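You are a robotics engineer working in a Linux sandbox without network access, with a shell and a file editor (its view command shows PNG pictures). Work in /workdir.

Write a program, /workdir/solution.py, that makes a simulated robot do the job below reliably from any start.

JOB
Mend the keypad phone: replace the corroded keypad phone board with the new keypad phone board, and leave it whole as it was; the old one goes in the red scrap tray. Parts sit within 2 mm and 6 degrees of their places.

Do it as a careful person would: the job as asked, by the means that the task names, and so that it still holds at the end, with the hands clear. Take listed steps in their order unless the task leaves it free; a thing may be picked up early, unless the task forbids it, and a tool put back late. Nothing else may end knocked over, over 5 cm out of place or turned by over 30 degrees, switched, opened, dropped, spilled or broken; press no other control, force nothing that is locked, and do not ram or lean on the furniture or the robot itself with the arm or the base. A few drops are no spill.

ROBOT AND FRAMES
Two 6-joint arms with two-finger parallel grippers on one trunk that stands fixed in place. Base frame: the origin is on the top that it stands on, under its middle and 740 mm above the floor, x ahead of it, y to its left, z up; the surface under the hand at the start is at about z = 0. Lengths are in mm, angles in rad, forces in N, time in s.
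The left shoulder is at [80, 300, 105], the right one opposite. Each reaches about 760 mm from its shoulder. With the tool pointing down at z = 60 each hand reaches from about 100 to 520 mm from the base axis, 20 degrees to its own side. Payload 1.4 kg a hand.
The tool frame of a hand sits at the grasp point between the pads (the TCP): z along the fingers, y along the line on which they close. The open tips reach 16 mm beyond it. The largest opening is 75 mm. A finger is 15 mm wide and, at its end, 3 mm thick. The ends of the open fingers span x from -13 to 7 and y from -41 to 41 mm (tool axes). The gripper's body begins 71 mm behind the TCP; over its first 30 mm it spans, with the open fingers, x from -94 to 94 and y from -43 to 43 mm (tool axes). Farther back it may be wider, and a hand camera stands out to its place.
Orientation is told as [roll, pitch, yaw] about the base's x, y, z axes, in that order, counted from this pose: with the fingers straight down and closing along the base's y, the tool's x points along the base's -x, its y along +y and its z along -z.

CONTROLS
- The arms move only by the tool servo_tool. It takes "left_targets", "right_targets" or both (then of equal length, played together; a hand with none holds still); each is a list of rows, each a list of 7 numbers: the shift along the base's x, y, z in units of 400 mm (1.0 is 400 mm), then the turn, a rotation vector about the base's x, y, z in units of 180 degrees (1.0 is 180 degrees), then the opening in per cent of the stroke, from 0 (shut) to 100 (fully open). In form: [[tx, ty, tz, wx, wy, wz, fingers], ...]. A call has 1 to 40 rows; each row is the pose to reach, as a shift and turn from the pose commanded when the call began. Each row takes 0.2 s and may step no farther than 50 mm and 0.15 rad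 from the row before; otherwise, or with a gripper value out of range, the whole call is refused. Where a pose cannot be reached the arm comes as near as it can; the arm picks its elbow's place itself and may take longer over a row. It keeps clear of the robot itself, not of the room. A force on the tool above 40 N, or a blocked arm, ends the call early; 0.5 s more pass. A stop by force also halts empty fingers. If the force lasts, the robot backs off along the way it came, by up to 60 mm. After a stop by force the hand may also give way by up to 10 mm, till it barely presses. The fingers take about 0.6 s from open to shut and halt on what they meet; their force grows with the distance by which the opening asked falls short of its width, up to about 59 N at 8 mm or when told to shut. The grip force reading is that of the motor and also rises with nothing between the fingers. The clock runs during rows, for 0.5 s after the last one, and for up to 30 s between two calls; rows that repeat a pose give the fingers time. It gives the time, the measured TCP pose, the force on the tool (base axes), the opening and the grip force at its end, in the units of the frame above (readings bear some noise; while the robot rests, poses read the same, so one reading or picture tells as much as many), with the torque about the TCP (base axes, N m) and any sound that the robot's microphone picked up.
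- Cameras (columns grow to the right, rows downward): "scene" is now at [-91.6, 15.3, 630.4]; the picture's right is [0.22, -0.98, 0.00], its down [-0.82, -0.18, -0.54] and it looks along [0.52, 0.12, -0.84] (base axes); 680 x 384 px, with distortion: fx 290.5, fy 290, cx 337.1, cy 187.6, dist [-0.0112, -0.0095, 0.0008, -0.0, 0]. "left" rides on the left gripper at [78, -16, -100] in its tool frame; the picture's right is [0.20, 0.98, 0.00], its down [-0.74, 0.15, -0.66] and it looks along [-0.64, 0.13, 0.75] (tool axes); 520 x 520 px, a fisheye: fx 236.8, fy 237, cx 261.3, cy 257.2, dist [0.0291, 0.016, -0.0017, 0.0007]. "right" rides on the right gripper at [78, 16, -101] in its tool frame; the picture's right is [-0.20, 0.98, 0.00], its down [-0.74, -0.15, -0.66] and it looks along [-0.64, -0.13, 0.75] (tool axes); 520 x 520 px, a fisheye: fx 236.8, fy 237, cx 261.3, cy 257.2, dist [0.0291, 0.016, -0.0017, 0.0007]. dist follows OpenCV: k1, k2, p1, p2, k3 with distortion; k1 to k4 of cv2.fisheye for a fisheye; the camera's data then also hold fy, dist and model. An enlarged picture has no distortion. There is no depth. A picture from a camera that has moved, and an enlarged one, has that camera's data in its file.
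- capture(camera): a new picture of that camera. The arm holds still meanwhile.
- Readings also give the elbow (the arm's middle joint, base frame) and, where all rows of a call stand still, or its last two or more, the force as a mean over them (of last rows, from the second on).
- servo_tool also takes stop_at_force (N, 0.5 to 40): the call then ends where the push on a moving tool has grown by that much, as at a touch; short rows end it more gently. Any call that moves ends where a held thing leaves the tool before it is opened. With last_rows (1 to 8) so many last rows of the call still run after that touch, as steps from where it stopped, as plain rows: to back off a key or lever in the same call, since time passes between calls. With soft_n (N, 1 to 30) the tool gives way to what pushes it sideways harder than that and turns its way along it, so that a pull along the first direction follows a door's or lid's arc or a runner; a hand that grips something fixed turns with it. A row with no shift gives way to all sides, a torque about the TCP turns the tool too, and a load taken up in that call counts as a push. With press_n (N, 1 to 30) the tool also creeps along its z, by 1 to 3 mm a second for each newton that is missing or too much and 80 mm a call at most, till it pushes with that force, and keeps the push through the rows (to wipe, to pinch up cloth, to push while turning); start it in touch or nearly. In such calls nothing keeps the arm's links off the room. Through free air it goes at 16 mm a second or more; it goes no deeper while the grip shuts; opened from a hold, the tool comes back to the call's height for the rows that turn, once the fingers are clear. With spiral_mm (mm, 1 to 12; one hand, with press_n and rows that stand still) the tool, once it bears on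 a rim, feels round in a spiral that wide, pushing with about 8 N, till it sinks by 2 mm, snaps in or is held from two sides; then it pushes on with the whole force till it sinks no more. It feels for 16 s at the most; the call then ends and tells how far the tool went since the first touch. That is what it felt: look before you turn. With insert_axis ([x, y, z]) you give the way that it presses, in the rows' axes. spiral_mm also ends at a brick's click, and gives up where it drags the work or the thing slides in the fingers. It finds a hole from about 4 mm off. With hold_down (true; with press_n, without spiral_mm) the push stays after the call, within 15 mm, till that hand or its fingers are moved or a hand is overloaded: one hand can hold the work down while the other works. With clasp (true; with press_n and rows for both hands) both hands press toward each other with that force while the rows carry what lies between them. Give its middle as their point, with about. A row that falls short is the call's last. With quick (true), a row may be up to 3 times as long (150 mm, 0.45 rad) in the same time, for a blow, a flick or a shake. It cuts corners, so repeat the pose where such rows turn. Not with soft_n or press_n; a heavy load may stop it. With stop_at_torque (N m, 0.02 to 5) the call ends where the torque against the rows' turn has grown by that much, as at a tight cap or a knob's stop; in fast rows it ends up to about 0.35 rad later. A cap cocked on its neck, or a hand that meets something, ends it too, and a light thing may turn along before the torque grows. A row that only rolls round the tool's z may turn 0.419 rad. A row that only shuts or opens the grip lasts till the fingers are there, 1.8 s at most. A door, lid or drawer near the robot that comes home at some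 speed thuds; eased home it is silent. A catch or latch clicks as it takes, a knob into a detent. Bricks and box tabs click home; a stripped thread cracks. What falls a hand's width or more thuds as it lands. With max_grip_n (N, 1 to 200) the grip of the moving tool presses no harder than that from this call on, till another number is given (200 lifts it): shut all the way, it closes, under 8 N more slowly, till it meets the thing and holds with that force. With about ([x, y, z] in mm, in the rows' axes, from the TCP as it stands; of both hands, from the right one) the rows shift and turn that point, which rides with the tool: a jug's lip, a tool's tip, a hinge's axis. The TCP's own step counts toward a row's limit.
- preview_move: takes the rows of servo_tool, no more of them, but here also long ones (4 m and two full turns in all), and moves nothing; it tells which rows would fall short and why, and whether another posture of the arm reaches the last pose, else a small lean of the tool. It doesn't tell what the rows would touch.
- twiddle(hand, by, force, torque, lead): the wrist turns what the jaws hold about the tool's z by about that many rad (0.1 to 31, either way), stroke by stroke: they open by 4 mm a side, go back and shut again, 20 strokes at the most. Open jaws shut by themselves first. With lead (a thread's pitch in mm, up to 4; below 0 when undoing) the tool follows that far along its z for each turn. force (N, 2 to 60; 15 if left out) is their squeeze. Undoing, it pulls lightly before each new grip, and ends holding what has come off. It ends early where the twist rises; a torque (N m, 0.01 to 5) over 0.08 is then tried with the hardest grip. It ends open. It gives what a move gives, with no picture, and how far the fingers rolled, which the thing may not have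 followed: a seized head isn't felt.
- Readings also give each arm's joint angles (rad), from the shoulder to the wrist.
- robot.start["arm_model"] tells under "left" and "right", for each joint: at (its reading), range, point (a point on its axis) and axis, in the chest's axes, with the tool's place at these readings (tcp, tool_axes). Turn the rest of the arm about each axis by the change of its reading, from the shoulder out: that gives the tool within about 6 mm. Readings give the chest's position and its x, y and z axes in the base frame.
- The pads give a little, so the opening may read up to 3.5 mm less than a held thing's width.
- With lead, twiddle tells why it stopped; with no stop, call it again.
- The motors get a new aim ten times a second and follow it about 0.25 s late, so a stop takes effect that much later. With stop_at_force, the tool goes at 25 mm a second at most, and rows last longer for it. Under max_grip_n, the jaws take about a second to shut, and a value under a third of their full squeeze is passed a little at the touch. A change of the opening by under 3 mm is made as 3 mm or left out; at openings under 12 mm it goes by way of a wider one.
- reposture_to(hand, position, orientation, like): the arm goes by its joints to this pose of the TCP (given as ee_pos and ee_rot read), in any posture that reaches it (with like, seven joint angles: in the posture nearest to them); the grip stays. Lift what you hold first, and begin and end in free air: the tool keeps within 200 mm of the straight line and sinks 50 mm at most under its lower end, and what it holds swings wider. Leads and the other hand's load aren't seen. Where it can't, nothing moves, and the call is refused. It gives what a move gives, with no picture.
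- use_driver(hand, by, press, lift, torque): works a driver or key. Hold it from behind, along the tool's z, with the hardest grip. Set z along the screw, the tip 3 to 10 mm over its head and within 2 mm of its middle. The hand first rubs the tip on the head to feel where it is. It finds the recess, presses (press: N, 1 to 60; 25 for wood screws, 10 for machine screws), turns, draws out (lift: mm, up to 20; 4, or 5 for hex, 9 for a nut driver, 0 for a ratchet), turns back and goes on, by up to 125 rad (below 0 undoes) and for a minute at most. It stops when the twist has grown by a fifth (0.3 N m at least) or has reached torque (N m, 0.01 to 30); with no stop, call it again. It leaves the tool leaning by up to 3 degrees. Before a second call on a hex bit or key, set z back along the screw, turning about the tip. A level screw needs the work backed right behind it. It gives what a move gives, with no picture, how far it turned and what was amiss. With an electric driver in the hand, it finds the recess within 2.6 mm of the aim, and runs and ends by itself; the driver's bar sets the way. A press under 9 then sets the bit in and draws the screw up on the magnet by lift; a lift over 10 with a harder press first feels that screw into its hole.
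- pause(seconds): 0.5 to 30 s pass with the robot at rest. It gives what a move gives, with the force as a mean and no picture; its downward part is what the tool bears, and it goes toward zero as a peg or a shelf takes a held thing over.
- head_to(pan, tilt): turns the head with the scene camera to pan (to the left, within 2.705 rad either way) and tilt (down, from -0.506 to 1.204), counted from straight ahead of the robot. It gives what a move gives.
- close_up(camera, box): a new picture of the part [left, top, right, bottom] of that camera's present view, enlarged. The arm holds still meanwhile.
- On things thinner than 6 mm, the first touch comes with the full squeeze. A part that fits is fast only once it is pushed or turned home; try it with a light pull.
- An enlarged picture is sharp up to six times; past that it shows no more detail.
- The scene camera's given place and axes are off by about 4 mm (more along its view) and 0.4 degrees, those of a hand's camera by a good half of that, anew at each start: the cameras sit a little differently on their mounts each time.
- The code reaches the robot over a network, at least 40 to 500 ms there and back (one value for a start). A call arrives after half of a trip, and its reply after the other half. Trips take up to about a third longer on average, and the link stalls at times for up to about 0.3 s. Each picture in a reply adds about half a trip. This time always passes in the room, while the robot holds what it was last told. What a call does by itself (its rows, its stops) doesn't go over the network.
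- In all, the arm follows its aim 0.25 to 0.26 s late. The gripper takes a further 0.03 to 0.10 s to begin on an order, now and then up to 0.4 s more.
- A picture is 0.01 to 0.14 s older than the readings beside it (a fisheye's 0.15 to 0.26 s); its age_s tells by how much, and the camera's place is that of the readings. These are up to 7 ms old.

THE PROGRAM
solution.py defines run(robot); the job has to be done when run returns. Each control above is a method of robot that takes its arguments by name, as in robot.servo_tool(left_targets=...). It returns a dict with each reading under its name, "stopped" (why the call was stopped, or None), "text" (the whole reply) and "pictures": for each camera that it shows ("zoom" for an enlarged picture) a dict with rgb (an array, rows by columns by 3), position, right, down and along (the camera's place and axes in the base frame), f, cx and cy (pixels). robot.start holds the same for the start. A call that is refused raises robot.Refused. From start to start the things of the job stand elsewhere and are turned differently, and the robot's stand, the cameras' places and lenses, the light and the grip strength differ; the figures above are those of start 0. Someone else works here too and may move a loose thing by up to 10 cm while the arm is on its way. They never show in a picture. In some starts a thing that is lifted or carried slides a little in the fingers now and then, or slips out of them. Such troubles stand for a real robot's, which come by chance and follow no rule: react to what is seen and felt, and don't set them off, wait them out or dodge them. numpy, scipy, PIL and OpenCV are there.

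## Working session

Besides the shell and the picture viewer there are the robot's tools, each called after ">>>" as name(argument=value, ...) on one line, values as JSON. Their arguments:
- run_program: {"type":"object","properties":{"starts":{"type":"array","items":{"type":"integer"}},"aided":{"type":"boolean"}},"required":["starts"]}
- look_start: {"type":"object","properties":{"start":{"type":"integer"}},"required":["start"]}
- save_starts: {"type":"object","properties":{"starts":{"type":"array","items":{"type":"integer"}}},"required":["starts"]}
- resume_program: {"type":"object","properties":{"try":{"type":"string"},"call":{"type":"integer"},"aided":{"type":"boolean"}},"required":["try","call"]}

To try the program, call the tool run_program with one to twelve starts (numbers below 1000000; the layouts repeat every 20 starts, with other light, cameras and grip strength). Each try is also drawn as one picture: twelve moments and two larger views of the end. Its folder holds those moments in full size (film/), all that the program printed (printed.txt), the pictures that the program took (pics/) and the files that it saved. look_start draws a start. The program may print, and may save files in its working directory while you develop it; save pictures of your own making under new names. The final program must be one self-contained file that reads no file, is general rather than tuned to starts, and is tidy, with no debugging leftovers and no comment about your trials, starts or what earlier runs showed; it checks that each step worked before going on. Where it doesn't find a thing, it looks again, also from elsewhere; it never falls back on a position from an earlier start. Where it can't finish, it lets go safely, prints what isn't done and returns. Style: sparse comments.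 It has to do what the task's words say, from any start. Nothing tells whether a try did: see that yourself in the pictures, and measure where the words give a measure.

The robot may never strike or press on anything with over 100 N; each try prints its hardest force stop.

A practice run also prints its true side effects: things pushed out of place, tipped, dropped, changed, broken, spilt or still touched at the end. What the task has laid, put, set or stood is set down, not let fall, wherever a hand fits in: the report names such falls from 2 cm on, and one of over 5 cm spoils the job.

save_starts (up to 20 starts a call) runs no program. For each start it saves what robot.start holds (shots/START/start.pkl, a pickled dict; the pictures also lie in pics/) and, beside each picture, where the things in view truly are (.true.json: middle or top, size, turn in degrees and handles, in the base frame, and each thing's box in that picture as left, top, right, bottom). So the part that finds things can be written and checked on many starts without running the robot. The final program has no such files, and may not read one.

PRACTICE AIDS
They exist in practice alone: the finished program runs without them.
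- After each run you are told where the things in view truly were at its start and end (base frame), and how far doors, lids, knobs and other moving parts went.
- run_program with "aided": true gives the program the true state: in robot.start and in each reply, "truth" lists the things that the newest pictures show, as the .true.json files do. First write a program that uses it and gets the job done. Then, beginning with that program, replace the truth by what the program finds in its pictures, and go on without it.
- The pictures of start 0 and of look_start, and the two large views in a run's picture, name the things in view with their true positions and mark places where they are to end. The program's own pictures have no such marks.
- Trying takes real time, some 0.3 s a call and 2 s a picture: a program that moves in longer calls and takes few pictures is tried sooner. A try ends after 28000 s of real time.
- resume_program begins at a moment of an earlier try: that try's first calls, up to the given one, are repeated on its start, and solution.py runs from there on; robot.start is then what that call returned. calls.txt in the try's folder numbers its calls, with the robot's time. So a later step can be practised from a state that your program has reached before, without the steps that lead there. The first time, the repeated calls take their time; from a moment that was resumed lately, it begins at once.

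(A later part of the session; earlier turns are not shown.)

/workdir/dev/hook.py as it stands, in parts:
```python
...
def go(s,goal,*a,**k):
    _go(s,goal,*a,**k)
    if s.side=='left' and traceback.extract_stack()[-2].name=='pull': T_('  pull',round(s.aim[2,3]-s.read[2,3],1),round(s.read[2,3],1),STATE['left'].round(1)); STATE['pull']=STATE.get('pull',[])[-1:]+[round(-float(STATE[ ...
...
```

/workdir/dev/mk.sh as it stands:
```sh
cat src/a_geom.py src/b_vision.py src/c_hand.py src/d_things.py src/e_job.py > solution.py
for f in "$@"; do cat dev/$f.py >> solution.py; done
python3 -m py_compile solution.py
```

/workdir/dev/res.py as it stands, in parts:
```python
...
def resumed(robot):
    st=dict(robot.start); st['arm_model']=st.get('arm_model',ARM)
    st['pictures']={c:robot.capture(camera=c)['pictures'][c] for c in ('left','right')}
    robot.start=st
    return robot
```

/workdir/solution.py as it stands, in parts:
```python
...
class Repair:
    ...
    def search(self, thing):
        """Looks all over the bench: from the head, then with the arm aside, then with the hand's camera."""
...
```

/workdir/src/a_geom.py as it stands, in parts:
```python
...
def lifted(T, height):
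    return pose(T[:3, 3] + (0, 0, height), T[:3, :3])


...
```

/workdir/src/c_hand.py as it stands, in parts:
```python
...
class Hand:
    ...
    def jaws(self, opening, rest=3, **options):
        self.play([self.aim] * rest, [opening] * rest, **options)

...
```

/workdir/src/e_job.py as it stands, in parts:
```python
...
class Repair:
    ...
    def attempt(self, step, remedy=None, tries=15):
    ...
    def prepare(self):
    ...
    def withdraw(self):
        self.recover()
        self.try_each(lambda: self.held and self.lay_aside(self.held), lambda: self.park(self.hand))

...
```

>>> run_program(starts=[613,607,617,603,615,612], aided=true)

```text
start 613: the program ran to its end; ended at 429 s after 192 calls; force stops 0; side effects: none; picture: runs/054_start613/film.png
truly, at the start (base frame, mm): phone clamp middle [320.0, 111.0, 18.0], turned -109.0 degrees; new keypad phone board middle [345.0, 320.0, 15.0], turned -90.0 degrees; blue front shell middle [320.0, 111.0, 22.0], turned -109.0 degrees; black middle frame middle [320.0, 111.0, 26.0], turned -109.0 degrees; blue battery cover middle [320.0, 111.0, 31.0], turned -109.0 degrees; red scrap tray inside top [345.0, -120.0, 8.0], turned -90.0 degrees; water damage lesson board middle [365.0, 150.0, 7.0], turned -90.0 degrees; red scrap tray middle [345.0, -120.0, 14.0], turned -90.0 degrees; leaflet middle [635.0, 150.0, 133.0], turned -90.0 degrees
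truly, at the end (base frame, mm): phone clamp middle [320.0, 111.0, 18.0], turned -109.0 degrees; new keypad phone board middle [321.0, 111.0, 24.0], turned -109.0 degrees; blue front shell middle [320.0, 111.0, 22.0], turned -109.0 degrees; black middle frame middle [320.0, 111.0, 26.0], turned -109.0 degrees; blue battery cover middle [320.0, 111.0, 31.0], turned -109.0 degrees; corroded keypad phone board middle [344.0, -119.0, 10.0], turned -90.0 degrees; red scrap tray inside top [345.0, -120.0, 8.0], turned -90.0 degrees; water damage lesson board middle [365.0, 150.0, 7.0], turned -90.0 degrees; red scrap tray middle [345.0, -120.0, 14.0], turned -90.0 degrees; leaflet middle [635.0, 150.0, 133.0], turned -90.0 degrees
10F board [ 0.66  0.26 -0.44  0.88  0.53  0.29]
The phone is mended.

start 607: the program ran to its end; ended at 458 s after 230 calls; force stops 0; side effects: none; picture: runs/054_start607/film.png
truly, at the start (base frame, mm): phone clamp middle [367.0, 154.0, 18.0], turned -132.0 degrees; new keypad phone board middle [329.0, 299.0, 15.0], turned -89.0 degrees; blue front shell middle [367.0, 154.0, 22.0], turned -132.0 degrees; black middle frame middle [367.0, 154.0, 26.0], turned -132.0 degrees; blue battery cover middle [367.0, 154.0, 31.0], turned -132.0 degrees; red scrap tray inside top [337.0, -141.0, 8.0], turned -89.0 degrees; red scrap tray middle [337.0, -141.0, 14.0], turned -89.0 degrees; water damage lesson board middle [352.0, 130.0, 7.0], turned -89.0 degrees; leaflet middle [635.0, 150.0, 133.0], turned -90.0 degrees
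truly, at the end (base frame, mm): phone clamp middle [370.0, 158.0, 18.0], turned -132.0 degrees; new keypad phone board middle [370.0, 158.0, 24.0], turned -132.0 degrees; blue front shell middle [370.0, 158.0, 22.0], turned -132.0 degrees; black middle frame middle [370.0, 158.0, 26.0], turned -132.0 degrees; blue battery cover middle [370.0, 158.0, 32.0], turned -132.0 degrees; corroded keypad phone board middle [337.0, -144.0, 10.0], turned -87.0 degrees; red scrap tray inside top [338.0, -141.0, 8.0], turned -89.0 degrees; water damage lesson board middle [352.0, 130.0, 7.0], turned -89.0 degrees; red scrap tray middle [338.0, -141.0, 14.0], turned -89.0 degrees; leaflet middle [635.0, 150.0, 133.0], turned -90.0 degrees
14F STOP 80 stopped in row 5 (left hand): the held thing left the tool; the commanded pose is now the 
the left arm was cut short (stopped in row 5 (left hand): the held thing left the tool; the commanded pose is now the measured one); trying again
left at [ 0.12 -0.37 -0.07 -0.53  0.69 -0.74]
The phone is mended.

start 617: the program ran to its end; ended at 431 s after 191 calls; force stops 0; side effects: none; picture: runs/054_start617/film.png
truly, at the start (base frame, mm): phone clamp middle [300.0, 185.0, 18.0], turned -95.0 degrees; new keypad phone board middle [288.0, 310.0, 15.0], turned -90.0 degrees; blue front shell middle [300.0, 185.0, 22.0], turned -95.0 degrees; black middle frame middle [300.0, 185.0, 26.0], turned -95.0 degrees; blue battery cover middle [300.0, 185.0, 31.0], turned -95.0 degrees; red scrap tray inside top [289.0, -130.0, 8.0], turned -90.0 degrees; water damage lesson board middle [309.0, 140.0, 7.0], turned -90.0 degrees; red scrap tray middle [289.0, -130.0, 14.0], turned -90.0 degrees; leaflet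 middle [585.0, 150.0, 133.0], turned -90.0 degrees
truly, at the end (base frame, mm): phone clamp middle [300.0, 185.0, 18.0], turned -95.0 degrees; new keypad phone board middle [300.0, 185.0, 24.0], turned -95.0 degrees; blue front shell middle [300.0, 185.0, 22.0], turned -95.0 degrees; black middle frame middle [300.0, 185.0, 26.0], turned -95.0 degrees; blue battery cover middle [300.0, 185.0, 31.0], turned -95.0 degrees; corroded keypad phone board middle [289.0, -130.0, 10.0], turned -90.0 degrees; red scrap tray inside top [289.0, -130.0, 8.0], turned -90.0 degrees; water damage lesson board middle [308.0, 140.0, 7.0], turned -90.0 degrees; red scrap tray middle [289.0, -130.0, 14.0], turned -90.0 degrees; leaflet middle [585.0, 150.0, 133.0], turned -90.0 degrees
5F left at [ 0.02 -0.02 -0.6   0.42  0.41 -0.06]
The phone is mended.

start 603: the program ran to its end; ended at 404 s after 207 calls; force stops 0; side effects: none; picture: runs/054_start603/film.png
truly, at the start (base frame, mm): phone clamp middle [409.0, 55.0, 18.0], turned -70.0 degrees; new keypad phone board middle [318.0, 261.0, 15.0], turned -88.0 degrees; blue front shell middle [409.0, 55.0, 22.0], turned -70.0 degrees; black middle frame middle [409.0, 55.0, 26.0], turned -70.0 degrees; blue battery cover middle [409.0, 55.0, 31.0], turned -70.0 degrees; red scrap tray inside top [336.0, -179.0, 8.0], turned -88.0 degrees; red scrap tray middle [336.0, -179.0, 14.0], turned -88.0 degrees; water damage lesson board middle [345.0, 92.0, 7.0], turned -88.0 degrees; leaflet middle [635.0, 100.0, 133.0], turned -90.0 degrees
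truly, at the end (base frame, mm): phone clamp middle [408.0, 55.0, 18.0], turned -70.0 degrees; new keypad phone board middle [408.0, 55.0, 24.0], turned -70.0 degrees; blue front shell middle [408.0, 55.0, 22.0], turned -70.0 degrees; black middle frame middle [408.0, 55.0, 26.0], turned -70.0 degrees; blue battery cover middle [408.0, 55.0, 31.0], turned -70.0 degrees; corroded keypad phone board middle [334.0, -178.0, 10.0], turned -88.0 degrees; red scrap tray inside top [336.0, -179.0, 8.0], turned -88.0 degrees; red scrap tray middle [336.0, -179.0, 14.0], turned -88.0 degrees; water damage lesson board middle [345.0, 92.0, 7.0], turned -88.0 degrees; leaflet middle [635.0, 100.0, 133.0], turned -90.0 degrees
12F board [-0.02  0.28 -0.96 -0.32  0.37 -0.54]
board [ 0.19 -0.23 -0.56 -0.21  0.14 -0.04]
The phone is mended.

start 615: the program ran to its end; ended at 489 s after 213 calls; force stops 0; side effects: none; picture: runs/054_start615/film.png
truly, at the start (base frame, mm): phone clamp middle [363.0, 74.0, 18.0], turned -37.0 degrees; new keypad phone board middle [334.0, 214.0, 15.0], turned -91.0 degrees; blue front shell middle [363.0, 74.0, 22.0], turned -37.0 degrees; black middle frame middle [363.0, 74.0, 26.0], turned -37.0 degrees; blue battery cover middle [363.0, 74.0, 31.0], turned -37.0 degrees; red scrap tray inside top [326.0, -226.0, 8.0], turned -91.0 degrees; red scrap tray middle [326.0, -226.0, 14.0], turned -91.0 degrees; water damage lesson board middle [351.0, 44.0, 7.0], turned -91.0 degrees; leaflet middle [635.0, 50.0, 133.0], turned -90.0 degrees
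truly, at the end (base frame, mm): phone clamp middle [363.0, 74.0, 18.0], turned -37.0 degrees; new keypad phone board middle [363.0, 73.0, 24.0], turned -38.0 degrees; blue front shell middle [363.0, 74.0, 22.0], turned -37.0 degrees; black middle frame middle [363.0, 74.0, 26.0], turned -37.0 degrees; blue battery cover middle [363.0, 74.0, 32.0], turned -37.0 degrees; corroded keypad phone board middle [325.0, -229.0, 10.0], turned -91.0 degrees; red scrap tray inside top [326.0, -225.0, 8.0], turned -91.0 degrees; red scrap tray middle [326.0, -225.0, 14.0], turned -91.0 degrees; water damage lesson board middle [351.0, 44.0, 7.0], turned -91.0 degrees
11F board [ 0.33  0.28 -0.7   0.32  0.48  1.48]
board [-0.07  0.03 -0.23 -0.84  0.41 -0.02]
The phone is mended.

start 612: the program ran to its end; ended at 554 s after 237 calls; force stops 0; side effects: none; picture: runs/054_start612/film.png
truly, at the start (base frame, mm): phone clamp middle [402.0, 68.0, 18.0], turned -128.0 degrees; new keypad phone board middle [328.0, 307.0, 15.0], turned -91.0 degrees; blue front shell middle [402.0, 68.0, 22.0], turned -128.0 degrees; black middle frame middle [402.0, 68.0, 26.0], turned -128.0 degrees; blue battery cover middle [402.0, 68.0, 31.0], turned -128.0 degrees; red scrap tray inside top [323.0, -133.0, 8.0], turned -91.0 degrees; water damage lesson board middle [346.0, 137.0, 7.0], turned -91.0 degrees; red scrap tray middle [323.0, -133.0, 14.0], turned -91.0 degrees; leaflet middle [635.0, 144.0, 133.0], turned -91.0 degrees
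truly, at the end (base frame, mm): phone clamp middle [402.0, 68.0, 18.0], turned -128.0 degrees; new keypad phone board middle [402.0, 68.0, 24.0], turned -128.0 degrees; blue front shell middle [402.0, 68.0, 22.0], turned -128.0 degrees; black middle frame middle [402.0, 68.0, 26.0], turned -128.0 degrees; blue battery cover middle [402.0, 68.0, 31.0], turned -128.0 degrees; corroded keypad phone board middle [323.0, -132.0, 10.0], turned -90.0 degrees; red scrap tray inside top [323.0, -133.0, 8.0], turned -91.0 degrees; water damage lesson board middle [346.0, 137.0, 7.0], turned -91.0 degrees; red scrap tray middle [323.0, -133.0, 14.0], turned -91.0 degrees; leaflet middle [635.0, 144.0, 133.0], turned -91.0 degrees
11F board [ 0.02 -0.33  0.09 -1.63  0.63 -1.22]
board [ 0.38 -0.26 -0.01 -0.72  0.42  0.21]
The phone is mended.
```

```bash
cd /workdir && cat > dev/x14.py <<'EOF'

# resume at a jammed phone
class X(Repair):
    def run(self):
        L=self.left; self.right.jaws(75,rest=6); L.jaws(75,rest=6); L.go(lifted(L.aim,25)); self.prepare()
        self.right.parked=True
        L.clips[:]=['pop']; L.seen[self.new]=L.seen[self.cover]=L.seen[self.clamp]; L.seen[self.old]=L.seen[self.tray]
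        self.attempt(self.close_phone,self.sort_out_back); print('closed',L.clips); self.withdraw()
def _run(robot): X(resumed(robot)).run()
EOF
sh dev/mk.sh hook res x14; sed -n 296,300p runs/053_start607/calls.txt
```

```text
296 596.3 s servo_tool
297 598.1 s servo_tool
298 599.7 s servo_tool
299 599.8 s close_up
300 601.4 s servo_tool
```

>>> resume_program(try="053_start607", call=298, aided=true)

```text
start 607: the program ran to its end; ended at 852 s after 135 calls; force stops 0; side effects: none; picture: runs/055_start607/film.png
truly, at the start (base frame, mm): phone clamp middle [367.0, 154.0, 18.0], turned -132.0 degrees; new keypad phone board middle [329.0, 299.0, 15.0], turned -89.0 degrees; blue front shell middle [367.0, 154.0, 22.0], turned -132.0 degrees; black middle frame middle [367.0, 154.0, 26.0], turned -132.0 degrees; blue battery cover middle [367.0, 154.0, 31.0], turned -132.0 degrees; red scrap tray inside top [337.0, -141.0, 8.0], turned -89.0 degrees; red scrap tray middle [337.0, -141.0, 14.0], turned -89.0 degrees; water damage lesson board middle [352.0, 130.0, 7.0], turned -89.0 degrees; leaflet middle [635.0, 150.0, 133.0], turned -90.0 degrees
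truly, at the end (base frame, mm): phone clamp middle [367.0, 155.0, 18.0], turned -132.0 degrees; new keypad phone board middle [368.0, 155.0, 24.0], turned -132.0 degrees; blue front shell middle [367.0, 155.0, 22.0], turned -132.0 degrees; black middle frame middle [367.0, 155.0, 26.0], turned -132.0 degrees; blue battery cover middle [367.0, 155.0, 31.0], turned -132.0 degrees; corroded keypad phone board middle [336.0, -144.0, 10.0], turned -90.0 degrees; red scrap tray inside top [338.0, -141.0, 8.0], turned -89.0 degrees; water damage lesson board middle [352.0, 130.0, 7.0], turned -89.0 degrees; red scrap tray middle [338.0, -141.0, 14.0], turned -89.0 degrees; leaflet middle [635.0, 150.0, 133.0], turned -90.0 degrees
the cover has not snapped home; trying again
closed ['pop', 'snap']
```

```bash
cd /workdir && cp -r src old/src_055 && cat dev/x7.py; echo; grep -h STOPPED -B6 runs/05[1-4]*/trace.txt | grep -E "STOPPED|> " | awk '/STOPPED/{print prev} {prev=$0}' | cut -c1-80
```

```text
# fault injection: each part is let go once or twice at a random place along its way
class X(Repair):
    def drop(self,tag,ys):
        if tag in self.done or not self.held or self.hand is not self.left: return
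        self.done.add(tag); L=self.left; R=self.rng
        x,y,a=R.uniform(-25,25),R.uniform(*ys),R.uniform(-.25,.25)
        if R.random()<.4: y=np.sign(y)*R.uniform(56,74); a*=.3
        T_('DROP',tag,round(x),round(y),round(a,2)); print('DROP',tag,round(x),round(y),end='; ')
        self.move_to(L.leaning(L.seen[self.clamp]@flat(x,y,CARRY_HEIGHT-SEAT,a)@inv(self.in_hand)))
        L.jaws(self.grip.width+16,rest=4); L.go(lifted(L.aim,14)); L.jaws(0,rest=6)
        self.check_grip()
    def find(self,thing):
        if self.held is self.old and thing is self.tray: self.drop('old',(-110,15))
        return Repair.find(self,thing)
    def carry_to_clamp(self):
        if self.held is self.new: self.drop('new',(-15,100))
        if self.held is self.back and self.new in self.left.seen and self.is_home(self.new,3): self.drop('back2',(-90,90))
        return Repair.carry_to_clamp(self)
    def free_spot(self):
        self.drop('back1',(-90,90))
        return Repair.free_spot(self)
def _run(robot):
    r=X(robot); r.done=set(); r.rng=np.random.default_rng(int(abs(robot.start['left_ee_pos'][2]*1000+robot.start['right_ee_pos'][1]*10))); r.run()

[77 144s] > find scrap tray
[81 151s] STOPPED stopped in row 4 (left hand): the held thing left the tool; th
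[158 330s] > line_up 6 0.9
[80 166s] > find scrap tray
[108 219s] > find phone clamp
[174 365s] > find phone clamp
[114 238s] > find scrap tray
[79 151s] > find scrap tray
```

```bash
cd /workdir && sh dev/mk.sh hook x7
```

```text
(no output)
```

>>> run_program(starts=[700,702,705,708,711,714], aided=true)

```text
start 700: the program ran to its end; ended at 611 s after 254 calls; force stops 0; side effects: none; picture: runs/056_start700/film.png
truly, at the start (base frame, mm): phone clamp middle [302.0, 92.0, 18.0], turned -109.0 degrees; new keypad phone board middle [332.0, 281.0, 15.0], turned -89.0 degrees; blue front shell middle [302.0, 92.0, 22.0], turned -109.0 degrees; black middle frame middle [302.0, 92.0, 26.0], turned -109.0 degrees; blue battery cover middle [302.0, 92.0, 31.0], turned -109.0 degrees; red scrap tray inside top [338.0, -159.0, 8.0], turned -89.0 degrees; red scrap tray middle [338.0, -159.0, 14.0], turned -89.0 degrees; water damage lesson board middle [354.0, 111.0, 7.0], turned -89.0 degrees; leaflet middle [640.0, 186.0, 133.0], turned -89.0 degrees
truly, at the end (base frame, mm): phone clamp middle [302.0, 92.0, 18.0], turned -109.0 degrees; new keypad phone board middle [302.0, 92.0, 24.0], turned -109.0 degrees; blue front shell middle [302.0, 92.0, 22.0], turned -109.0 degrees; black middle frame middle [302.0, 92.0, 26.0], turned -109.0 degrees; blue battery cover middle [302.0, 92.0, 31.0], turned -109.0 degrees; corroded keypad phone board middle [337.0, -162.0, 10.0], turned -89.0 degrees; red scrap tray inside top [338.0, -159.0, 8.0], turned -89.0 degrees; red scrap tray middle [338.0, -159.0, 14.0], turned -89.0 degrees; water damage lesson board middle [354.0, 111.0, 7.0], turned -89.0 degrees; leaflet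 middle [640.0, 186.0, 133.0], turned -89.0 degrees
5F DROP back1 13 -3; the cover slipped out of the fingers; trying again
DROP old -13 61; the corroded board slipped out of the fingers; trying again
DROP new 0 -2; the new board slipped out of the fingers; trying again
The phone is mended.

start 702: the program ran to its end; ended at 735 s after 351 calls; force stops 0; side effects: none; picture: runs/056_start702/film.png
truly, at the start (base frame, mm): phone clamp middle [387.0, 91.0, 18.0], turned -115.0 degrees; new keypad phone board middle [328.0, 335.0, 15.0], turned -89.0 degrees; blue front shell middle [387.0, 91.0, 22.0], turned -115.0 degrees; black middle frame middle [387.0, 91.0, 26.0], turned -115.0 degrees; blue battery cover middle [387.0, 91.0, 31.0], turned -115.0 degrees; red scrap tray inside top [337.0, -105.0, 8.0], turned -89.0 degrees; water damage lesson board middle [351.0, 166.0, 7.0], turned -89.0 degrees; red scrap tray middle [337.0, -105.0, 14.0], turned -89.0 degrees; leaflet middle [635.0, 150.0, 133.0], turned -90.0 degrees
truly, at the end (base frame, mm): phone clamp middle [388.0, 92.0, 18.0], turned -114.0 degrees; new keypad phone board middle [388.0, 92.0, 24.0], turned -115.0 degrees; blue front shell middle [388.0, 92.0, 22.0], turned -114.0 degrees; black middle frame middle [388.0, 92.0, 26.0], turned -114.0 degrees; blue battery cover middle [388.0, 92.0, 31.0], turned -114.0 degrees; corroded keypad phone board middle [338.0, -105.0, 10.0], turned -89.0 degrees; red scrap tray inside top [337.0, -105.0, 8.0], turned -89.0 degrees; water damage lesson board middle [351.0, 166.0, 7.0], turned -89.0 degrees; red scrap tray middle [337.0, -105.0, 14.0], turned -89.0 degrees; leaflet middle [635.0, 150.0, 133.0],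 turned -90.0 degrees
11F DROP back1 5 1; the cover slipped out of the fingers; trying again
DROP old -2 -98; the corroded board slipped out of the fingers; trying again
DROP new -9 80; the new board slipped out of the fingers; trying again
DROP back2 11 -7; the cover slipped out of the fingers; trying again
The phone is mended.

start 705: the program ran to its end; ended at 571 s after 287 calls; force stops 0; side effects: none; picture: runs/056_start705/film.png
truly, at the start (base frame, mm): phone clamp middle [365.0, 175.0, 18.0], turned -79.0 degrees; new keypad phone board middle [281.0, 371.0, 15.0], turned -90.0 degrees; blue front shell middle [365.0, 175.0, 22.0], turned -79.0 degrees; black middle frame middle [365.0, 175.0, 26.0], turned -79.0 degrees; blue battery cover middle [365.0, 175.0, 31.0], turned -79.0 degrees; red scrap tray inside top [279.0, -69.0, 8.0], turned -90.0 degrees; water damage lesson board middle [300.0, 201.0, 7.0], turned -90.0 degrees; leaflet middle [583.0, 259.0, 133.0], turned -89.0 degrees; red scrap tray middle [279.0, -69.0, 14.0], turned -90.0 degrees
truly, at the end (base frame, mm): phone clamp middle [365.0, 175.0, 18.0], turned -79.0 degrees; new keypad phone board middle [365.0, 175.0, 24.0], turned -79.0 degrees; blue front shell middle [365.0, 175.0, 22.0], turned -79.0 degrees; black middle frame middle [365.0, 175.0, 26.0], turned -78.0 degrees; blue battery cover middle [365.0, 175.0, 31.0], turned -78.0 degrees; corroded keypad phone board middle [280.0, -69.0, 10.0], turned -90.0 degrees; red scrap tray inside top [279.0, -69.0, 8.0], turned -90.0 degrees; water damage lesson board middle [300.0, 201.0, 7.0], turned -90.0 degrees; leaflet middle [583.0, 259.0, 133.0], turned -89.0 degrees; red scrap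 tray middle [279.0, -69.0, 14.0], turned -90.0 degrees
4F DROP back1 -9 32; the cover slipped out of the fingers; trying again
DROP old 21 -66; the corroded board slipped out of the fingers; trying again
DROP new 9 62; the new board slipped out of the fingers; trying again
The phone is mended.

start 708: the program ran to its end; ended at 667 s after 296 calls; force stops 0; side effects: none; picture: runs/056_start708/film.png
truly, at the start (base frame, mm): phone clamp middle [323.0, 82.0, 18.0], turned -108.0 degrees; new keypad phone board middle [339.0, 322.0, 15.0], turned -91.0 degrees; blue front shell middle [323.0, 82.0, 22.0], turned -108.0 degrees; black middle frame middle [323.0, 82.0, 26.0], turned -108.0 degrees; blue battery cover middle [323.0, 82.0, 31.0], turned -108.0 degrees; red scrap tray inside top [335.0, -118.0, 8.0], turned -91.0 degrees; water damage lesson board middle [357.0, 151.0, 7.0], turned -91.0 degrees; red scrap tray middle [335.0, -118.0, 14.0], turned -91.0 degrees; leaflet middle [635.0, 150.0, 133.0], turned -90.0 degrees
truly, at the end (base frame, mm): phone clamp middle [326.0, 94.0, 18.0], turned -108.0 degrees; new keypad phone board middle [326.0, 94.0, 24.0], turned -108.0 degrees; blue front shell middle [326.0, 94.0, 22.0], turned -108.0 degrees; black middle frame middle [326.0, 94.0, 26.0], turned -108.0 degrees; blue battery cover middle [326.0, 94.0, 31.0], turned -108.0 degrees; corroded keypad phone board middle [334.0, -117.0, 10.0], turned -90.0 degrees; red scrap tray inside top [335.0, -118.0, 8.0], turned -90.0 degrees; water damage lesson board middle [357.0, 152.0, 7.0], turned -91.0 degrees; red scrap tray middle [335.0, -118.0, 14.0], turned -90.0 degrees; leaflet middle [635.0, 150.0, 133.0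], turned -90.0 degrees
12F DROP back1 21 -55; the cover slipped out of the fingers; trying again
DROP old 22 -103; the corroded board slipped out of the fingers; trying again
DROP new 20 15; the new board slipped out of the fingers; trying again
The phone is mended.

start 711: the program ran to its end; ended at 675 s after 325 calls; force stops 0; side effects: none; picture: runs/056_start711/film.png
truly, at the start (base frame, mm): phone clamp middle [346.0, 30.0, 18.0], turned -83.0 degrees; new keypad phone board middle [338.0, 276.0, 15.0], turned -90.0 degrees; blue front shell middle [346.0, 30.0, 22.0], turned -83.0 degrees; black middle frame middle [346.0, 30.0, 26.0], turned -83.0 degrees; blue battery cover middle [346.0, 30.0, 31.0], turned -83.0 degrees; red scrap tray inside top [334.0, -164.0, 8.0], turned -90.0 degrees; red scrap tray middle [334.0, -164.0, 14.0], turned -90.0 degrees; water damage lesson board middle [356.0, 105.0, 7.0], turned -90.0 degrees; leaflet middle [639.0, 98.0, 133.0], turned -91.0 degrees
truly, at the end (base frame, mm): phone clamp middle [346.0, 30.0, 18.0], turned -83.0 degrees; new keypad phone board middle [346.0, 30.0, 24.0], turned -83.0 degrees; blue front shell middle [346.0, 30.0, 22.0], turned -83.0 degrees; black middle frame middle [346.0, 30.0, 26.0], turned -83.0 degrees; blue battery cover middle [346.0, 30.0, 31.0], turned -83.0 degrees; corroded keypad phone board middle [333.0, -162.0, 10.0], turned -90.0 degrees; red scrap tray inside top [334.0, -164.0, 8.0], turned -90.0 degrees; red scrap tray middle [334.0, -164.0, 14.0], turned -90.0 degrees; water damage lesson board middle [356.0, 105.0, 7.0], turned -90.0 degrees; leaflet middle [639.0, 98.0, 133.0], turned -91.0 degrees
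5F DROP back1 2 69; the cover slipped out of the fingers; trying again
DROP old -19 -80; the corroded board slipped out of the fingers; trying again
DROP new -20 67; the new board slipped out of the fingers; trying again
The phone is mended.

start 714: the program ran to its end; ended at 1433 s after 592 calls; force stops 0; side effects: none; picture: runs/056_start714/film.png
truly, at the start (base frame, mm): phone clamp middle [395.0, 73.0, 18.0], turned -100.0 degrees; new keypad phone board middle [331.0, 315.0, 15.0], turned -89.0 degrees; blue front shell middle [395.0, 73.0, 22.0], turned -100.0 degrees; black middle frame middle [395.0, 73.0, 26.0], turned -100.0 degrees; blue battery cover middle [395.0, 73.0, 31.0], turned -100.0 degrees; red scrap tray inside top [335.0, -125.0, 8.0], turned -89.0 degrees; water damage lesson board middle [352.0, 145.0, 7.0], turned -89.0 degrees; red scrap tray middle [335.0, -125.0, 14.0], turned -89.0 degrees; leaflet middle [635.0, 150.0, 133.0], turned -90.0 degrees
truly, at the end (base frame, mm): phone clamp middle [395.0, 76.0, 18.0], turned -100.0 degrees; keypad phone battery middle [377.0, 79.0, 29.0], turned -100.0 degrees; blue front shell middle [395.0, 76.0, 22.0], turned -100.0 degrees; black middle frame middle [395.0, 76.0, 26.0], turned -100.0 degrees; blue battery cover middle [395.0, 76.0, 31.0], turned -100.0 degrees; corroded keypad phone board middle [334.0, -124.0, 10.0], turned -90.0 degrees; red scrap tray inside top [335.0, -125.0, 8.0], turned -89.0 degrees; water damage lesson board middle [352.0, 146.0, 7.0], turned -89.0 degrees; red scrap tray middle [335.0, -125.0, 14.0], turned -89.0 degrees; leaflet middle [635.0, 150.0, 133.0], turned -90.0 degrees
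7S the shell came out of the clamp with the frame; trying again
3F DROP back1 -22 -84; the cover slipped out of the fingers; trying again
DROP old 3 -69; the corroded board slipped out of the fingers; trying again
DROP new -14 68; the new board slipped out of the fingers; trying again
STOP 311 stopped in row 6 (left hand): the held thing left the tool; the commanded pose is now the 
the left arm was cut short (stopped in row 6 (left hand): the held thing left the tool; the commanded pose is now the measured one); trying again
STOP 353 stopped in row 7 (left hand): the held thing left the tool; the commanded pose is now the 
the left arm was cut short (stopped in row 7 (left hand): the held thing left the tool; the commanded pose is now the measured one); trying again
the fingers find no room beside the new board; trying again
DROP back2 -20 7; the frame slipped out of the fingers; trying again
STOP 493 stopped in row 7 (left hand): the held thing left the tool; the commanded pose is now the 
the left arm was cut short (stopped in row 7 (left hand): the held thing left the tool; the commanded pose is now the measured one); trying again
The phone is mended.
```

```bash
cd /workdir && grep -E "HEARD|truth new|truth keypad|DROP|STOPPED|> (sort_out|put_on|close_phone|fit_new|reopen|drag)" runs/056_start714/trace.txt | cut -c1-130 | tail -42; grep -E "m l \['phone', 'new b'\]" runs/056_start714/trace.txt | tail -2 | cut -c1-200
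```

```text
[41 90s] HEARD pop
[47 97s] HEARD pop
[69 158s] HEARD snap
[74 167s] > sort_out_back
[114 258s] HEARD pop
[122 274s] DROP back1 -22 -84 -0.0
[128 285s] > sort_out_back
[225 503s] DROP old 3 -69 -0.04
[268 606s] > fit_new_board
[286 645s] DROP new -14 68 -0.14
[292 659s] > fit_new_board
[311 713s] STOPPED stopped in row 6 (left hand): the held thing left the tool; the commanded pose is now the measured one
[313 717s] > fit_new_board
[317 720s] > drag new board 
[353 830s] STOPPED stopped in row 7 (left hand): the held thing left the tool; the commanded pose is now the measured one
[355 834s] > fit_new_board
[369 872s] > fit_new_board
[372 874s] > drag new board 
[443 1059s] > put_on frame
[459 1095s] DROP back2 -20 7 -0.16
[465 1107s] > sort_out_back
[465 1107s] > put_on frame
[493 1187s] STOPPED stopped in row 7 (left hand): the held thing left the tool; the commanded pose is now the measured one
[495 1190s] > sort_out_back
[495 1190s] > put_on frame
[539 1303s] HEARD snap
[542 1310s] > close_phone
[542 1310s] > put_on cover
[579 1404s] HEARD snap
[439 1053s]   m l ['phone', 'new b'] 0.88/224 0.95/243 0.96/495 tip [30.26 -0.48 23.63] [ 0.4 -7.6  0.1]  rel [ 0.54 -0.27  0.01 -1.08  0.76 -0.09]  inhand [-0.75  0.29  1.46 -1.51  4.41 -0.2 ] f [-0.
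[443 1059s]   m l ['phone', 'new b'] 0.98/584 0.84/251 0.86/257 0.96/289 tip [26.53  1.76 45.22] [ 1.2 -7.5  0. ]  rel [ 0.06 -0.02 -0.51 -0.39  0.32 -0.41]  f [-0.4  0.5 -0.2] op 35.1
```

```bash
cd /workdir && sh dev/mk.sh && cp solution.py old/solution_057.py && wc -l solution.py && (python3 -m pyflakes solution.py 2>&1 | head); python3 - <<'EOF'
import ast,re
src=open('solution.py').read(); tree=ast.parse(src)
names=set()
for n in ast.walk(tree):
    if isinstance(n,(ast.FunctionDef,ast.ClassDef)): names.add(n.name)
    if isinstance(n,(ast.Import,ast.ImportFrom)): names|={(a.asname or a.name) for a in n.names}
    if isinstance(n,ast.Name) and isinstance(n.ctx,ast.Store): names.add(n.id)
    if isinstance(n,ast.Attribute) and isinstance(n.ctx,ast.Store): names.add(n.attr)
print('used once:',[x for x in sorted(names) if len(re.findall(r'\b'+re.escape(x)+r'\b',src))<2])
print('longest line',max(map(len,src.splitlines())))
print([l for l in src.splitlines() if re.search(r'open\(|truth|pickle|trial|debug|TODO|print\(',l)])
EOF
grep -n -E '^\s*#' solution.py | cut -c1-140
```

```text
1313 solution.py
python3.13: No module named pyflakes
used once: []
longest line 118
['    def reopen(self):', '                self.reopen()', "                print(f'{setback}; trying again')", "            print('The phone is mended.')", '            print(f\'Stopped, as {trouble}. Not done: {", ".join(step[0] for step in steps)}.\')']
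35:# ---------------------------------------------------------------- geometry
146:# ---------------------------------------------------------------- pictures
229:# A pose in the camera's frame, and the share and number of edge points that confirm it.
321:# ---------------------------------------------------------------- the arm
523:# ---------------------------------------------------------------- the things
524:# Phone parts are described as they sit in the clamp: x runs from the label to the lens,
525:# and z counts from the table, with the mat's top at MAT.
557:# Where along a part the fingers close, on what width, and with their tips at what height.
631:# ---------------------------------------------------------------- the job
665:    # ---- moving about
685:    # ---- finding things
868:    # ---- picking up and setting down
993:    # ---- putting parts into the clamp
1035:    # ---- opening the phone
1119:    # ---- the boards
1205:    # ---- closing the phone
1246:    # ---- the whole
```

>>> run_program(starts=[200433,211854,223275,234696,246117,257538,268959,280380,291801,303222])

```text
start 200433: the program ran to its end; ended at 361 s after 180 calls; force stops 0; side effects: none; picture: runs/057_start200433/film.png
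truly, at the start (base frame, mm): phone clamp middle [320.0, 111.0, 18.0], turned -109.0 degrees; new keypad phone board middle [345.0, 320.0, 15.0], turned -90.0 degrees; blue front shell middle [320.0, 111.0, 22.0], turned -109.0 degrees; black middle frame middle [320.0, 111.0, 26.0], turned -109.0 degrees; blue battery cover middle [320.0, 111.0, 31.0], turned -109.0 degrees; red scrap tray inside top [345.0, -120.0, 8.0], turned -90.0 degrees; water damage lesson board middle [365.0, 150.0, 7.0], turned -90.0 degrees; red scrap tray middle [345.0, -120.0, 14.0], turned -90.0 degrees; leaflet middle [635.0, 150.0, 133.0], turned -90.0 degrees
truly, at the end (base frame, mm): phone clamp middle [320.0, 111.0, 18.0], turned -109.0 degrees; new keypad phone board middle [320.0, 111.0, 24.0], turned -109.0 degrees; blue front shell middle [320.0, 111.0, 22.0], turned -109.0 degrees; black middle frame middle [320.0, 111.0, 26.0], turned -109.0 degrees; blue battery cover middle [320.0, 111.0, 31.0], turned -109.0 degrees; corroded keypad phone board middle [345.0, -120.0, 10.0], turned -90.0 degrees; red scrap tray inside top [345.0, -120.0, 8.0], turned -90.0 degrees; water damage lesson board middle [365.0, 150.0, 7.0], turned -90.0 degrees; red scrap tray middle [345.0, -120.0, 14.0], turned -90.0 degrees; leaflet middle [635.0, 150.0, 133.0], turned -90.0 degrees
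The phone is mended.

start 211854: the program ran to its end; ended at 399 s after 195 calls; force stops 0; side effects: none; picture: runs/057_start211854/film.png
truly, at the start (base frame, mm): phone clamp middle [395.0, 73.0, 18.0], turned -100.0 degrees; new keypad phone board middle [331.0, 315.0, 15.0], turned -89.0 degrees; blue front shell middle [395.0, 73.0, 22.0], turned -100.0 degrees; black middle frame middle [395.0, 73.0, 26.0], turned -100.0 degrees; blue battery cover middle [395.0, 73.0, 31.0], turned -100.0 degrees; red scrap tray inside top [335.0, -125.0, 8.0], turned -89.0 degrees; water damage lesson board middle [352.0, 145.0, 7.0], turned -89.0 degrees; red scrap tray middle [335.0, -125.0, 14.0], turned -89.0 degrees; leaflet middle [635.0, 150.0, 133.0], turned -90.0 degrees
truly, at the end (base frame, mm): phone clamp middle [395.0, 74.0, 18.0], turned -100.0 degrees; new keypad phone board middle [395.0, 74.0, 24.0], turned -100.0 degrees; blue front shell middle [395.0, 74.0, 22.0], turned -100.0 degrees; black middle frame middle [395.0, 74.0, 26.0], turned -100.0 degrees; blue battery cover middle [394.0, 74.0, 32.0], turned -100.0 degrees; corroded keypad phone board middle [333.0, -126.0, 10.0], turned -89.0 degrees; red scrap tray inside top [335.0, -125.0, 8.0], turned -89.0 degrees; water damage lesson board middle [352.0, 145.0, 7.0], turned -89.0 degrees; red scrap tray middle [335.0, -125.0, 14.0], turned -89.0 degrees; leaflet middle [635.0, 150.0, 133.0], turned -90.0 degrees
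The phone is mended.

start 223275: the program ran to its end; ended at 353 s after 175 calls; force stops 0; side effects: none; picture: runs/057_start223275/film.png
truly, at the start (base frame, mm): phone clamp middle [363.0, 74.0, 18.0], turned -37.0 degrees; new keypad phone board middle [334.0, 214.0, 15.0], turned -91.0 degrees; blue front shell middle [363.0, 74.0, 22.0], turned -37.0 degrees; black middle frame middle [363.0, 74.0, 26.0], turned -37.0 degrees; blue battery cover middle [363.0, 74.0, 31.0], turned -37.0 degrees; red scrap tray inside top [326.0, -226.0, 8.0], turned -91.0 degrees; red scrap tray middle [326.0, -226.0, 14.0], turned -91.0 degrees; water damage lesson board middle [351.0, 44.0, 7.0], turned -91.0 degrees; leaflet middle [635.0, 50.0, 133.0], turned -90.0 degrees
truly, at the end (base frame, mm): phone clamp middle [363.0, 74.0, 18.0], turned -37.0 degrees; new keypad phone board middle [363.0, 74.0, 24.0], turned -38.0 degrees; blue front shell middle [363.0, 74.0, 22.0], turned -37.0 degrees; black middle frame middle [363.0, 74.0, 26.0], turned -38.0 degrees; blue battery cover middle [363.0, 74.0, 31.0], turned -38.0 degrees; corroded keypad phone board middle [327.0, -231.0, 10.0], turned -91.0 degrees; red scrap tray inside top [326.0, -224.0, 8.0], turned -91.0 degrees; red scrap tray middle [326.0, -224.0, 14.0], turned -91.0 degrees; water damage lesson board middle [351.0, 44.0, 7.0], turned -91.0 degrees
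The phone is mended.

start 234696: the program ran to its end; ended at 374 s after 180 calls; force stops 0; side effects: none; picture: runs/057_start234696/film.png
truly, at the start (base frame, mm): phone clamp middle [322.0, 44.0, 18.0], turned -129.0 degrees; new keypad phone board middle [281.0, 295.0, 15.0], turned -89.0 degrees; blue front shell middle [322.0, 44.0, 22.0], turned -129.0 degrees; black middle frame middle [322.0, 44.0, 26.0], turned -129.0 degrees; blue battery cover middle [322.0, 44.0, 31.0], turned -129.0 degrees; red scrap tray inside top [286.0, -145.0, 8.0], turned -89.0 degrees; red scrap tray middle [286.0, -145.0, 14.0], turned -89.0 degrees; water damage lesson board middle [303.0, 126.0, 7.0], turned -89.0 degrees; leaflet middle [593.0, 117.0, 133.0], turned -90.0 degrees
truly, at the end (base frame, mm): phone clamp middle [323.0, 45.0, 18.0], turned -129.0 degrees; new keypad phone board middle [322.0, 45.0, 24.0], turned -129.0 degrees; blue front shell middle [323.0, 45.0, 22.0], turned -129.0 degrees; black middle frame middle [323.0, 45.0, 26.0], turned -129.0 degrees; blue battery cover middle [323.0, 45.0, 31.0], turned -129.0 degrees; corroded keypad phone board middle [285.0, -145.0, 10.0], turned -89.0 degrees; red scrap tray inside top [287.0, -144.0, 8.0], turned -89.0 degrees; red scrap tray middle [287.0, -144.0, 14.0], turned -89.0 degrees; water damage lesson board middle [303.0, 126.0, 7.0], turned -89.0 degrees; leaflet middle [593.0, 117.0, 133.0], turned -90.0 degrees
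The phone is mended.

start 246117: the program ran to its end; ended at 368 s after 168 calls; force stops 0; side effects: none; picture: runs/057_start246117/film.png
truly, at the start (base frame, mm): phone clamp middle [300.0, 185.0, 18.0], turned -95.0 degrees; new keypad phone board middle [288.0, 310.0, 15.0], turned -90.0 degrees; blue front shell middle [300.0, 185.0, 22.0], turned -95.0 degrees; black middle frame middle [300.0, 185.0, 26.0], turned -95.0 degrees; blue battery cover middle [300.0, 185.0, 31.0], turned -95.0 degrees; red scrap tray inside top [289.0, -130.0, 8.0], turned -90.0 degrees; water damage lesson board middle [309.0, 140.0, 7.0], turned -90.0 degrees; red scrap tray middle [289.0, -130.0, 14.0], turned -90.0 degrees; leaflet middle [585.0, 150.0, 133.0], turned -90.0 degrees
truly, at the end (base frame, mm): phone clamp middle [300.0, 185.0, 18.0], turned -95.0 degrees; new keypad phone board middle [300.0, 185.0, 24.0], turned -95.0 degrees; blue front shell middle [300.0, 185.0, 22.0], turned -95.0 degrees; black middle frame middle [300.0, 185.0, 26.0], turned -95.0 degrees; blue battery cover middle [300.0, 185.0, 31.0], turned -95.0 degrees; corroded keypad phone board middle [290.0, -131.0, 10.0], turned -90.0 degrees; red scrap tray inside top [289.0, -130.0, 8.0], turned -90.0 degrees; water damage lesson board middle [309.0, 140.0, 7.0], turned -90.0 degrees; red scrap tray middle [289.0, -130.0, 14.0], turned -90.0 degrees; leaflet middle [585.0, 150.0, 133.0], turned -90.0 degrees
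The phone is mended.

start 257538: the program ran to its end; ended at 369 s after 164 calls; force stops 0; side effects: none; picture: runs/057_start257538/film.png
truly, at the start (base frame, mm): phone clamp middle [313.0, 98.0, 18.0], turned -127.0 degrees; new keypad phone board middle [273.0, 286.0, 15.0], turned -90.0 degrees; blue front shell middle [313.0, 98.0, 22.0], turned -127.0 degrees; black middle frame middle [313.0, 98.0, 26.0], turned -127.0 degrees; blue battery cover middle [313.0, 98.0, 31.0], turned -127.0 degrees; red scrap tray inside top [275.0, -154.0, 8.0], turned -90.0 degrees; red scrap tray middle [275.0, -154.0, 14.0], turned -90.0 degrees; water damage lesson board middle [294.0, 116.0, 7.0], turned -90.0 degrees; leaflet middle [587.0, 85.0, 133.0], turned -92.0 degrees
truly, at the end (base frame, mm): phone clamp middle [313.0, 99.0, 18.0], turned -127.0 degrees; new keypad phone board middle [313.0, 99.0, 24.0], turned -127.0 degrees; blue front shell middle [313.0, 99.0, 22.0], turned -127.0 degrees; black middle frame middle [313.0, 99.0, 26.0], turned -127.0 degrees; blue battery cover middle [313.0, 99.0, 31.0], turned -127.0 degrees; corroded keypad phone board middle [275.0, -154.0, 10.0], turned -90.0 degrees; red scrap tray inside top [275.0, -154.0, 8.0], turned -90.0 degrees; red scrap tray middle [275.0, -154.0, 14.0], turned -90.0 degrees; water damage lesson board middle [294.0, 116.0, 7.0], turned -90.0 degrees; leaflet middle [587.0, 85.0, 133.0], turned -92.0 degrees
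The phone is mended.

start 268959: the program ran to its end; ended at 381 s after 176 calls; force stops 0; side effects: none; picture: runs/057_start268959/film.png
truly, at the start (base frame, mm): phone clamp middle [330.0, 59.0, 18.0], turned -124.0 degrees; new keypad phone board middle [345.0, 320.0, 15.0], turned -90.0 degrees; blue front shell middle [330.0, 59.0, 22.0], turned -124.0 degrees; black middle frame middle [330.0, 59.0, 26.0], turned -124.0 degrees; blue battery cover middle [330.0, 59.0, 31.0], turned -124.0 degrees; red scrap tray inside top [345.0, -120.0, 8.0], turned -90.0 degrees; water damage lesson board middle [365.0, 150.0, 7.0], turned -90.0 degrees; red scrap tray middle [345.0, -120.0, 14.0], turned -90.0 degrees; leaflet middle [639.0, 102.0, 133.0], turned -91.0 degrees
truly, at the end (base frame, mm): phone clamp middle [330.0, 61.0, 18.0], turned -124.0 degrees; new keypad phone board middle [330.0, 61.0, 24.0], turned -124.0 degrees; blue front shell middle [330.0, 61.0, 22.0], turned -124.0 degrees; black middle frame middle [330.0, 61.0, 26.0], turned -124.0 degrees; blue battery cover middle [330.0, 61.0, 31.0], turned -124.0 degrees; corroded keypad phone board middle [344.0, -122.0, 10.0], turned -90.0 degrees; red scrap tray inside top [345.0, -120.0, 8.0], turned -90.0 degrees; water damage lesson board middle [365.0, 150.0, 7.0], turned -90.0 degrees; red scrap tray middle [345.0, -120.0, 14.0], turned -90.0 degrees; leaflet middle [639.0, 102.0, 133.0], turned -91.0 degrees
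The phone is mended.

start 280380: the program ran to its end; ended at 401 s after 189 calls; force stops 0; side effects: none; picture: runs/057_start280380/film.png
truly, at the start (base frame, mm): phone clamp middle [302.0, 92.0, 18.0], turned -109.0 degrees; new keypad phone board middle [332.0, 281.0, 15.0], turned -89.0 degrees; blue front shell middle [302.0, 92.0, 22.0], turned -109.0 degrees; black middle frame middle [302.0, 92.0, 26.0], turned -109.0 degrees; blue battery cover middle [302.0, 92.0, 31.0], turned -109.0 degrees; red scrap tray inside top [338.0, -159.0, 8.0], turned -89.0 degrees; red scrap tray middle [338.0, -159.0, 14.0], turned -89.0 degrees; water damage lesson board middle [354.0, 111.0, 7.0], turned -89.0 degrees; leaflet middle [640.0, 186.0, 133.0], turned -89.0 degrees
truly, at the end (base frame, mm): phone clamp middle [302.0, 92.0, 18.0], turned -109.0 degrees; new keypad phone board middle [302.0, 92.0, 24.0], turned -109.0 degrees; blue front shell middle [302.0, 92.0, 22.0], turned -109.0 degrees; black middle frame middle [302.0, 92.0, 26.0], turned -109.0 degrees; blue battery cover middle [302.0, 92.0, 31.0], turned -109.0 degrees; corroded keypad phone board middle [339.0, -160.0, 10.0], turned -89.0 degrees; red scrap tray inside top [338.0, -159.0, 8.0], turned -89.0 degrees; red scrap tray middle [338.0, -159.0, 14.0], turned -89.0 degrees; water damage lesson board middle [354.0, 111.0, 7.0], turned -89.0 degrees; leaflet middle [640.0, 186.0, 133.0], turned -89.0 degrees
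The phone is mended.

start 291801: the program ran to its end; ended at 365 s after 184 calls; force stops 0; side effects: none; picture: runs/057_start291801/film.png
truly, at the start (base frame, mm): phone clamp middle [315.0, 36.0, 18.0], turned -67.0 degrees; new keypad phone board middle [345.0, 270.0, 15.0], turned -90.0 degrees; blue front shell middle [315.0, 36.0, 22.0], turned -67.0 degrees; black middle frame middle [315.0, 36.0, 26.0], turned -67.0 degrees; blue battery cover middle [315.0, 36.0, 31.0], turned -67.0 degrees; red scrap tray inside top [345.0, -170.0, 8.0], turned -90.0 degrees; red scrap tray middle [345.0, -170.0, 14.0], turned -90.0 degrees; water damage lesson board middle [365.0, 100.0, 7.0], turned -90.0 degrees; leaflet middle [636.0, 91.0, 133.0], turned -90.0 degrees
truly, at the end (base frame, mm): phone clamp middle [315.0, 36.0, 18.0], turned -67.0 degrees; new keypad phone board middle [315.0, 36.0, 24.0], turned -67.0 degrees; blue front shell middle [315.0, 36.0, 22.0], turned -67.0 degrees; black middle frame middle [315.0, 36.0, 26.0], turned -68.0 degrees; blue battery cover middle [315.0, 36.0, 31.0], turned -68.0 degrees; corroded keypad phone board middle [344.0, -172.0, 10.0], turned -90.0 degrees; red scrap tray inside top [345.0, -170.0, 8.0], turned -90.0 degrees; red scrap tray middle [345.0, -170.0, 14.0], turned -90.0 degrees; water damage lesson board middle [365.0, 100.0, 7.0], turned -90.0 degrees; leaflet middle [636.0, 91.0, 133.0], turned -90.0 degrees
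The phone is mended.

start 303222: the program ran to its end; ended at 530 s after 224 calls; force stops 0; side effects: none; picture: runs/057_start303222/film.png
truly, at the start (base frame, mm): phone clamp middle [387.0, 91.0, 18.0], turned -115.0 degrees; new keypad phone board middle [328.0, 335.0, 15.0], turned -89.0 degrees; blue front shell middle [387.0, 91.0, 22.0], turned -115.0 degrees; black middle frame middle [387.0, 91.0, 26.0], turned -115.0 degrees; blue battery cover middle [387.0, 91.0, 31.0], turned -115.0 degrees; red scrap tray inside top [337.0, -105.0, 8.0], turned -89.0 degrees; water damage lesson board middle [351.0, 166.0, 7.0], turned -89.0 degrees; red scrap tray middle [337.0, -105.0, 14.0], turned -89.0 degrees; leaflet middle [635.0, 150.0, 133.0], turned -90.0 degrees
truly, at the end (base frame, mm): phone clamp middle [388.0, 92.0, 18.0], turned -115.0 degrees; new keypad phone board middle [387.0, 92.0, 24.0], turned -115.0 degrees; blue front shell middle [388.0, 92.0, 22.0], turned -115.0 degrees; black middle frame middle [388.0, 92.0, 26.0], turned -114.0 degrees; blue battery cover middle [388.0, 92.0, 31.0], turned -114.0 degrees; corroded keypad phone board middle [336.0, -104.0, 10.0], turned -88.0 degrees; red scrap tray inside top [337.0, -105.0, 8.0], turned -89.0 degrees; water damage lesson board middle [351.0, 166.0, 7.0], turned -89.0 degrees; red scrap tray middle [337.0, -105.0, 14.0], turned -89.0 degrees; leaflet middle [635.0, 150.0, 133.0], turned -90.0 degrees
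the left arm was cut short (stopped in row 5 (left hand): the held thing left the tool; the commanded pose is now the measured one); trying again
The phone is mended.
```

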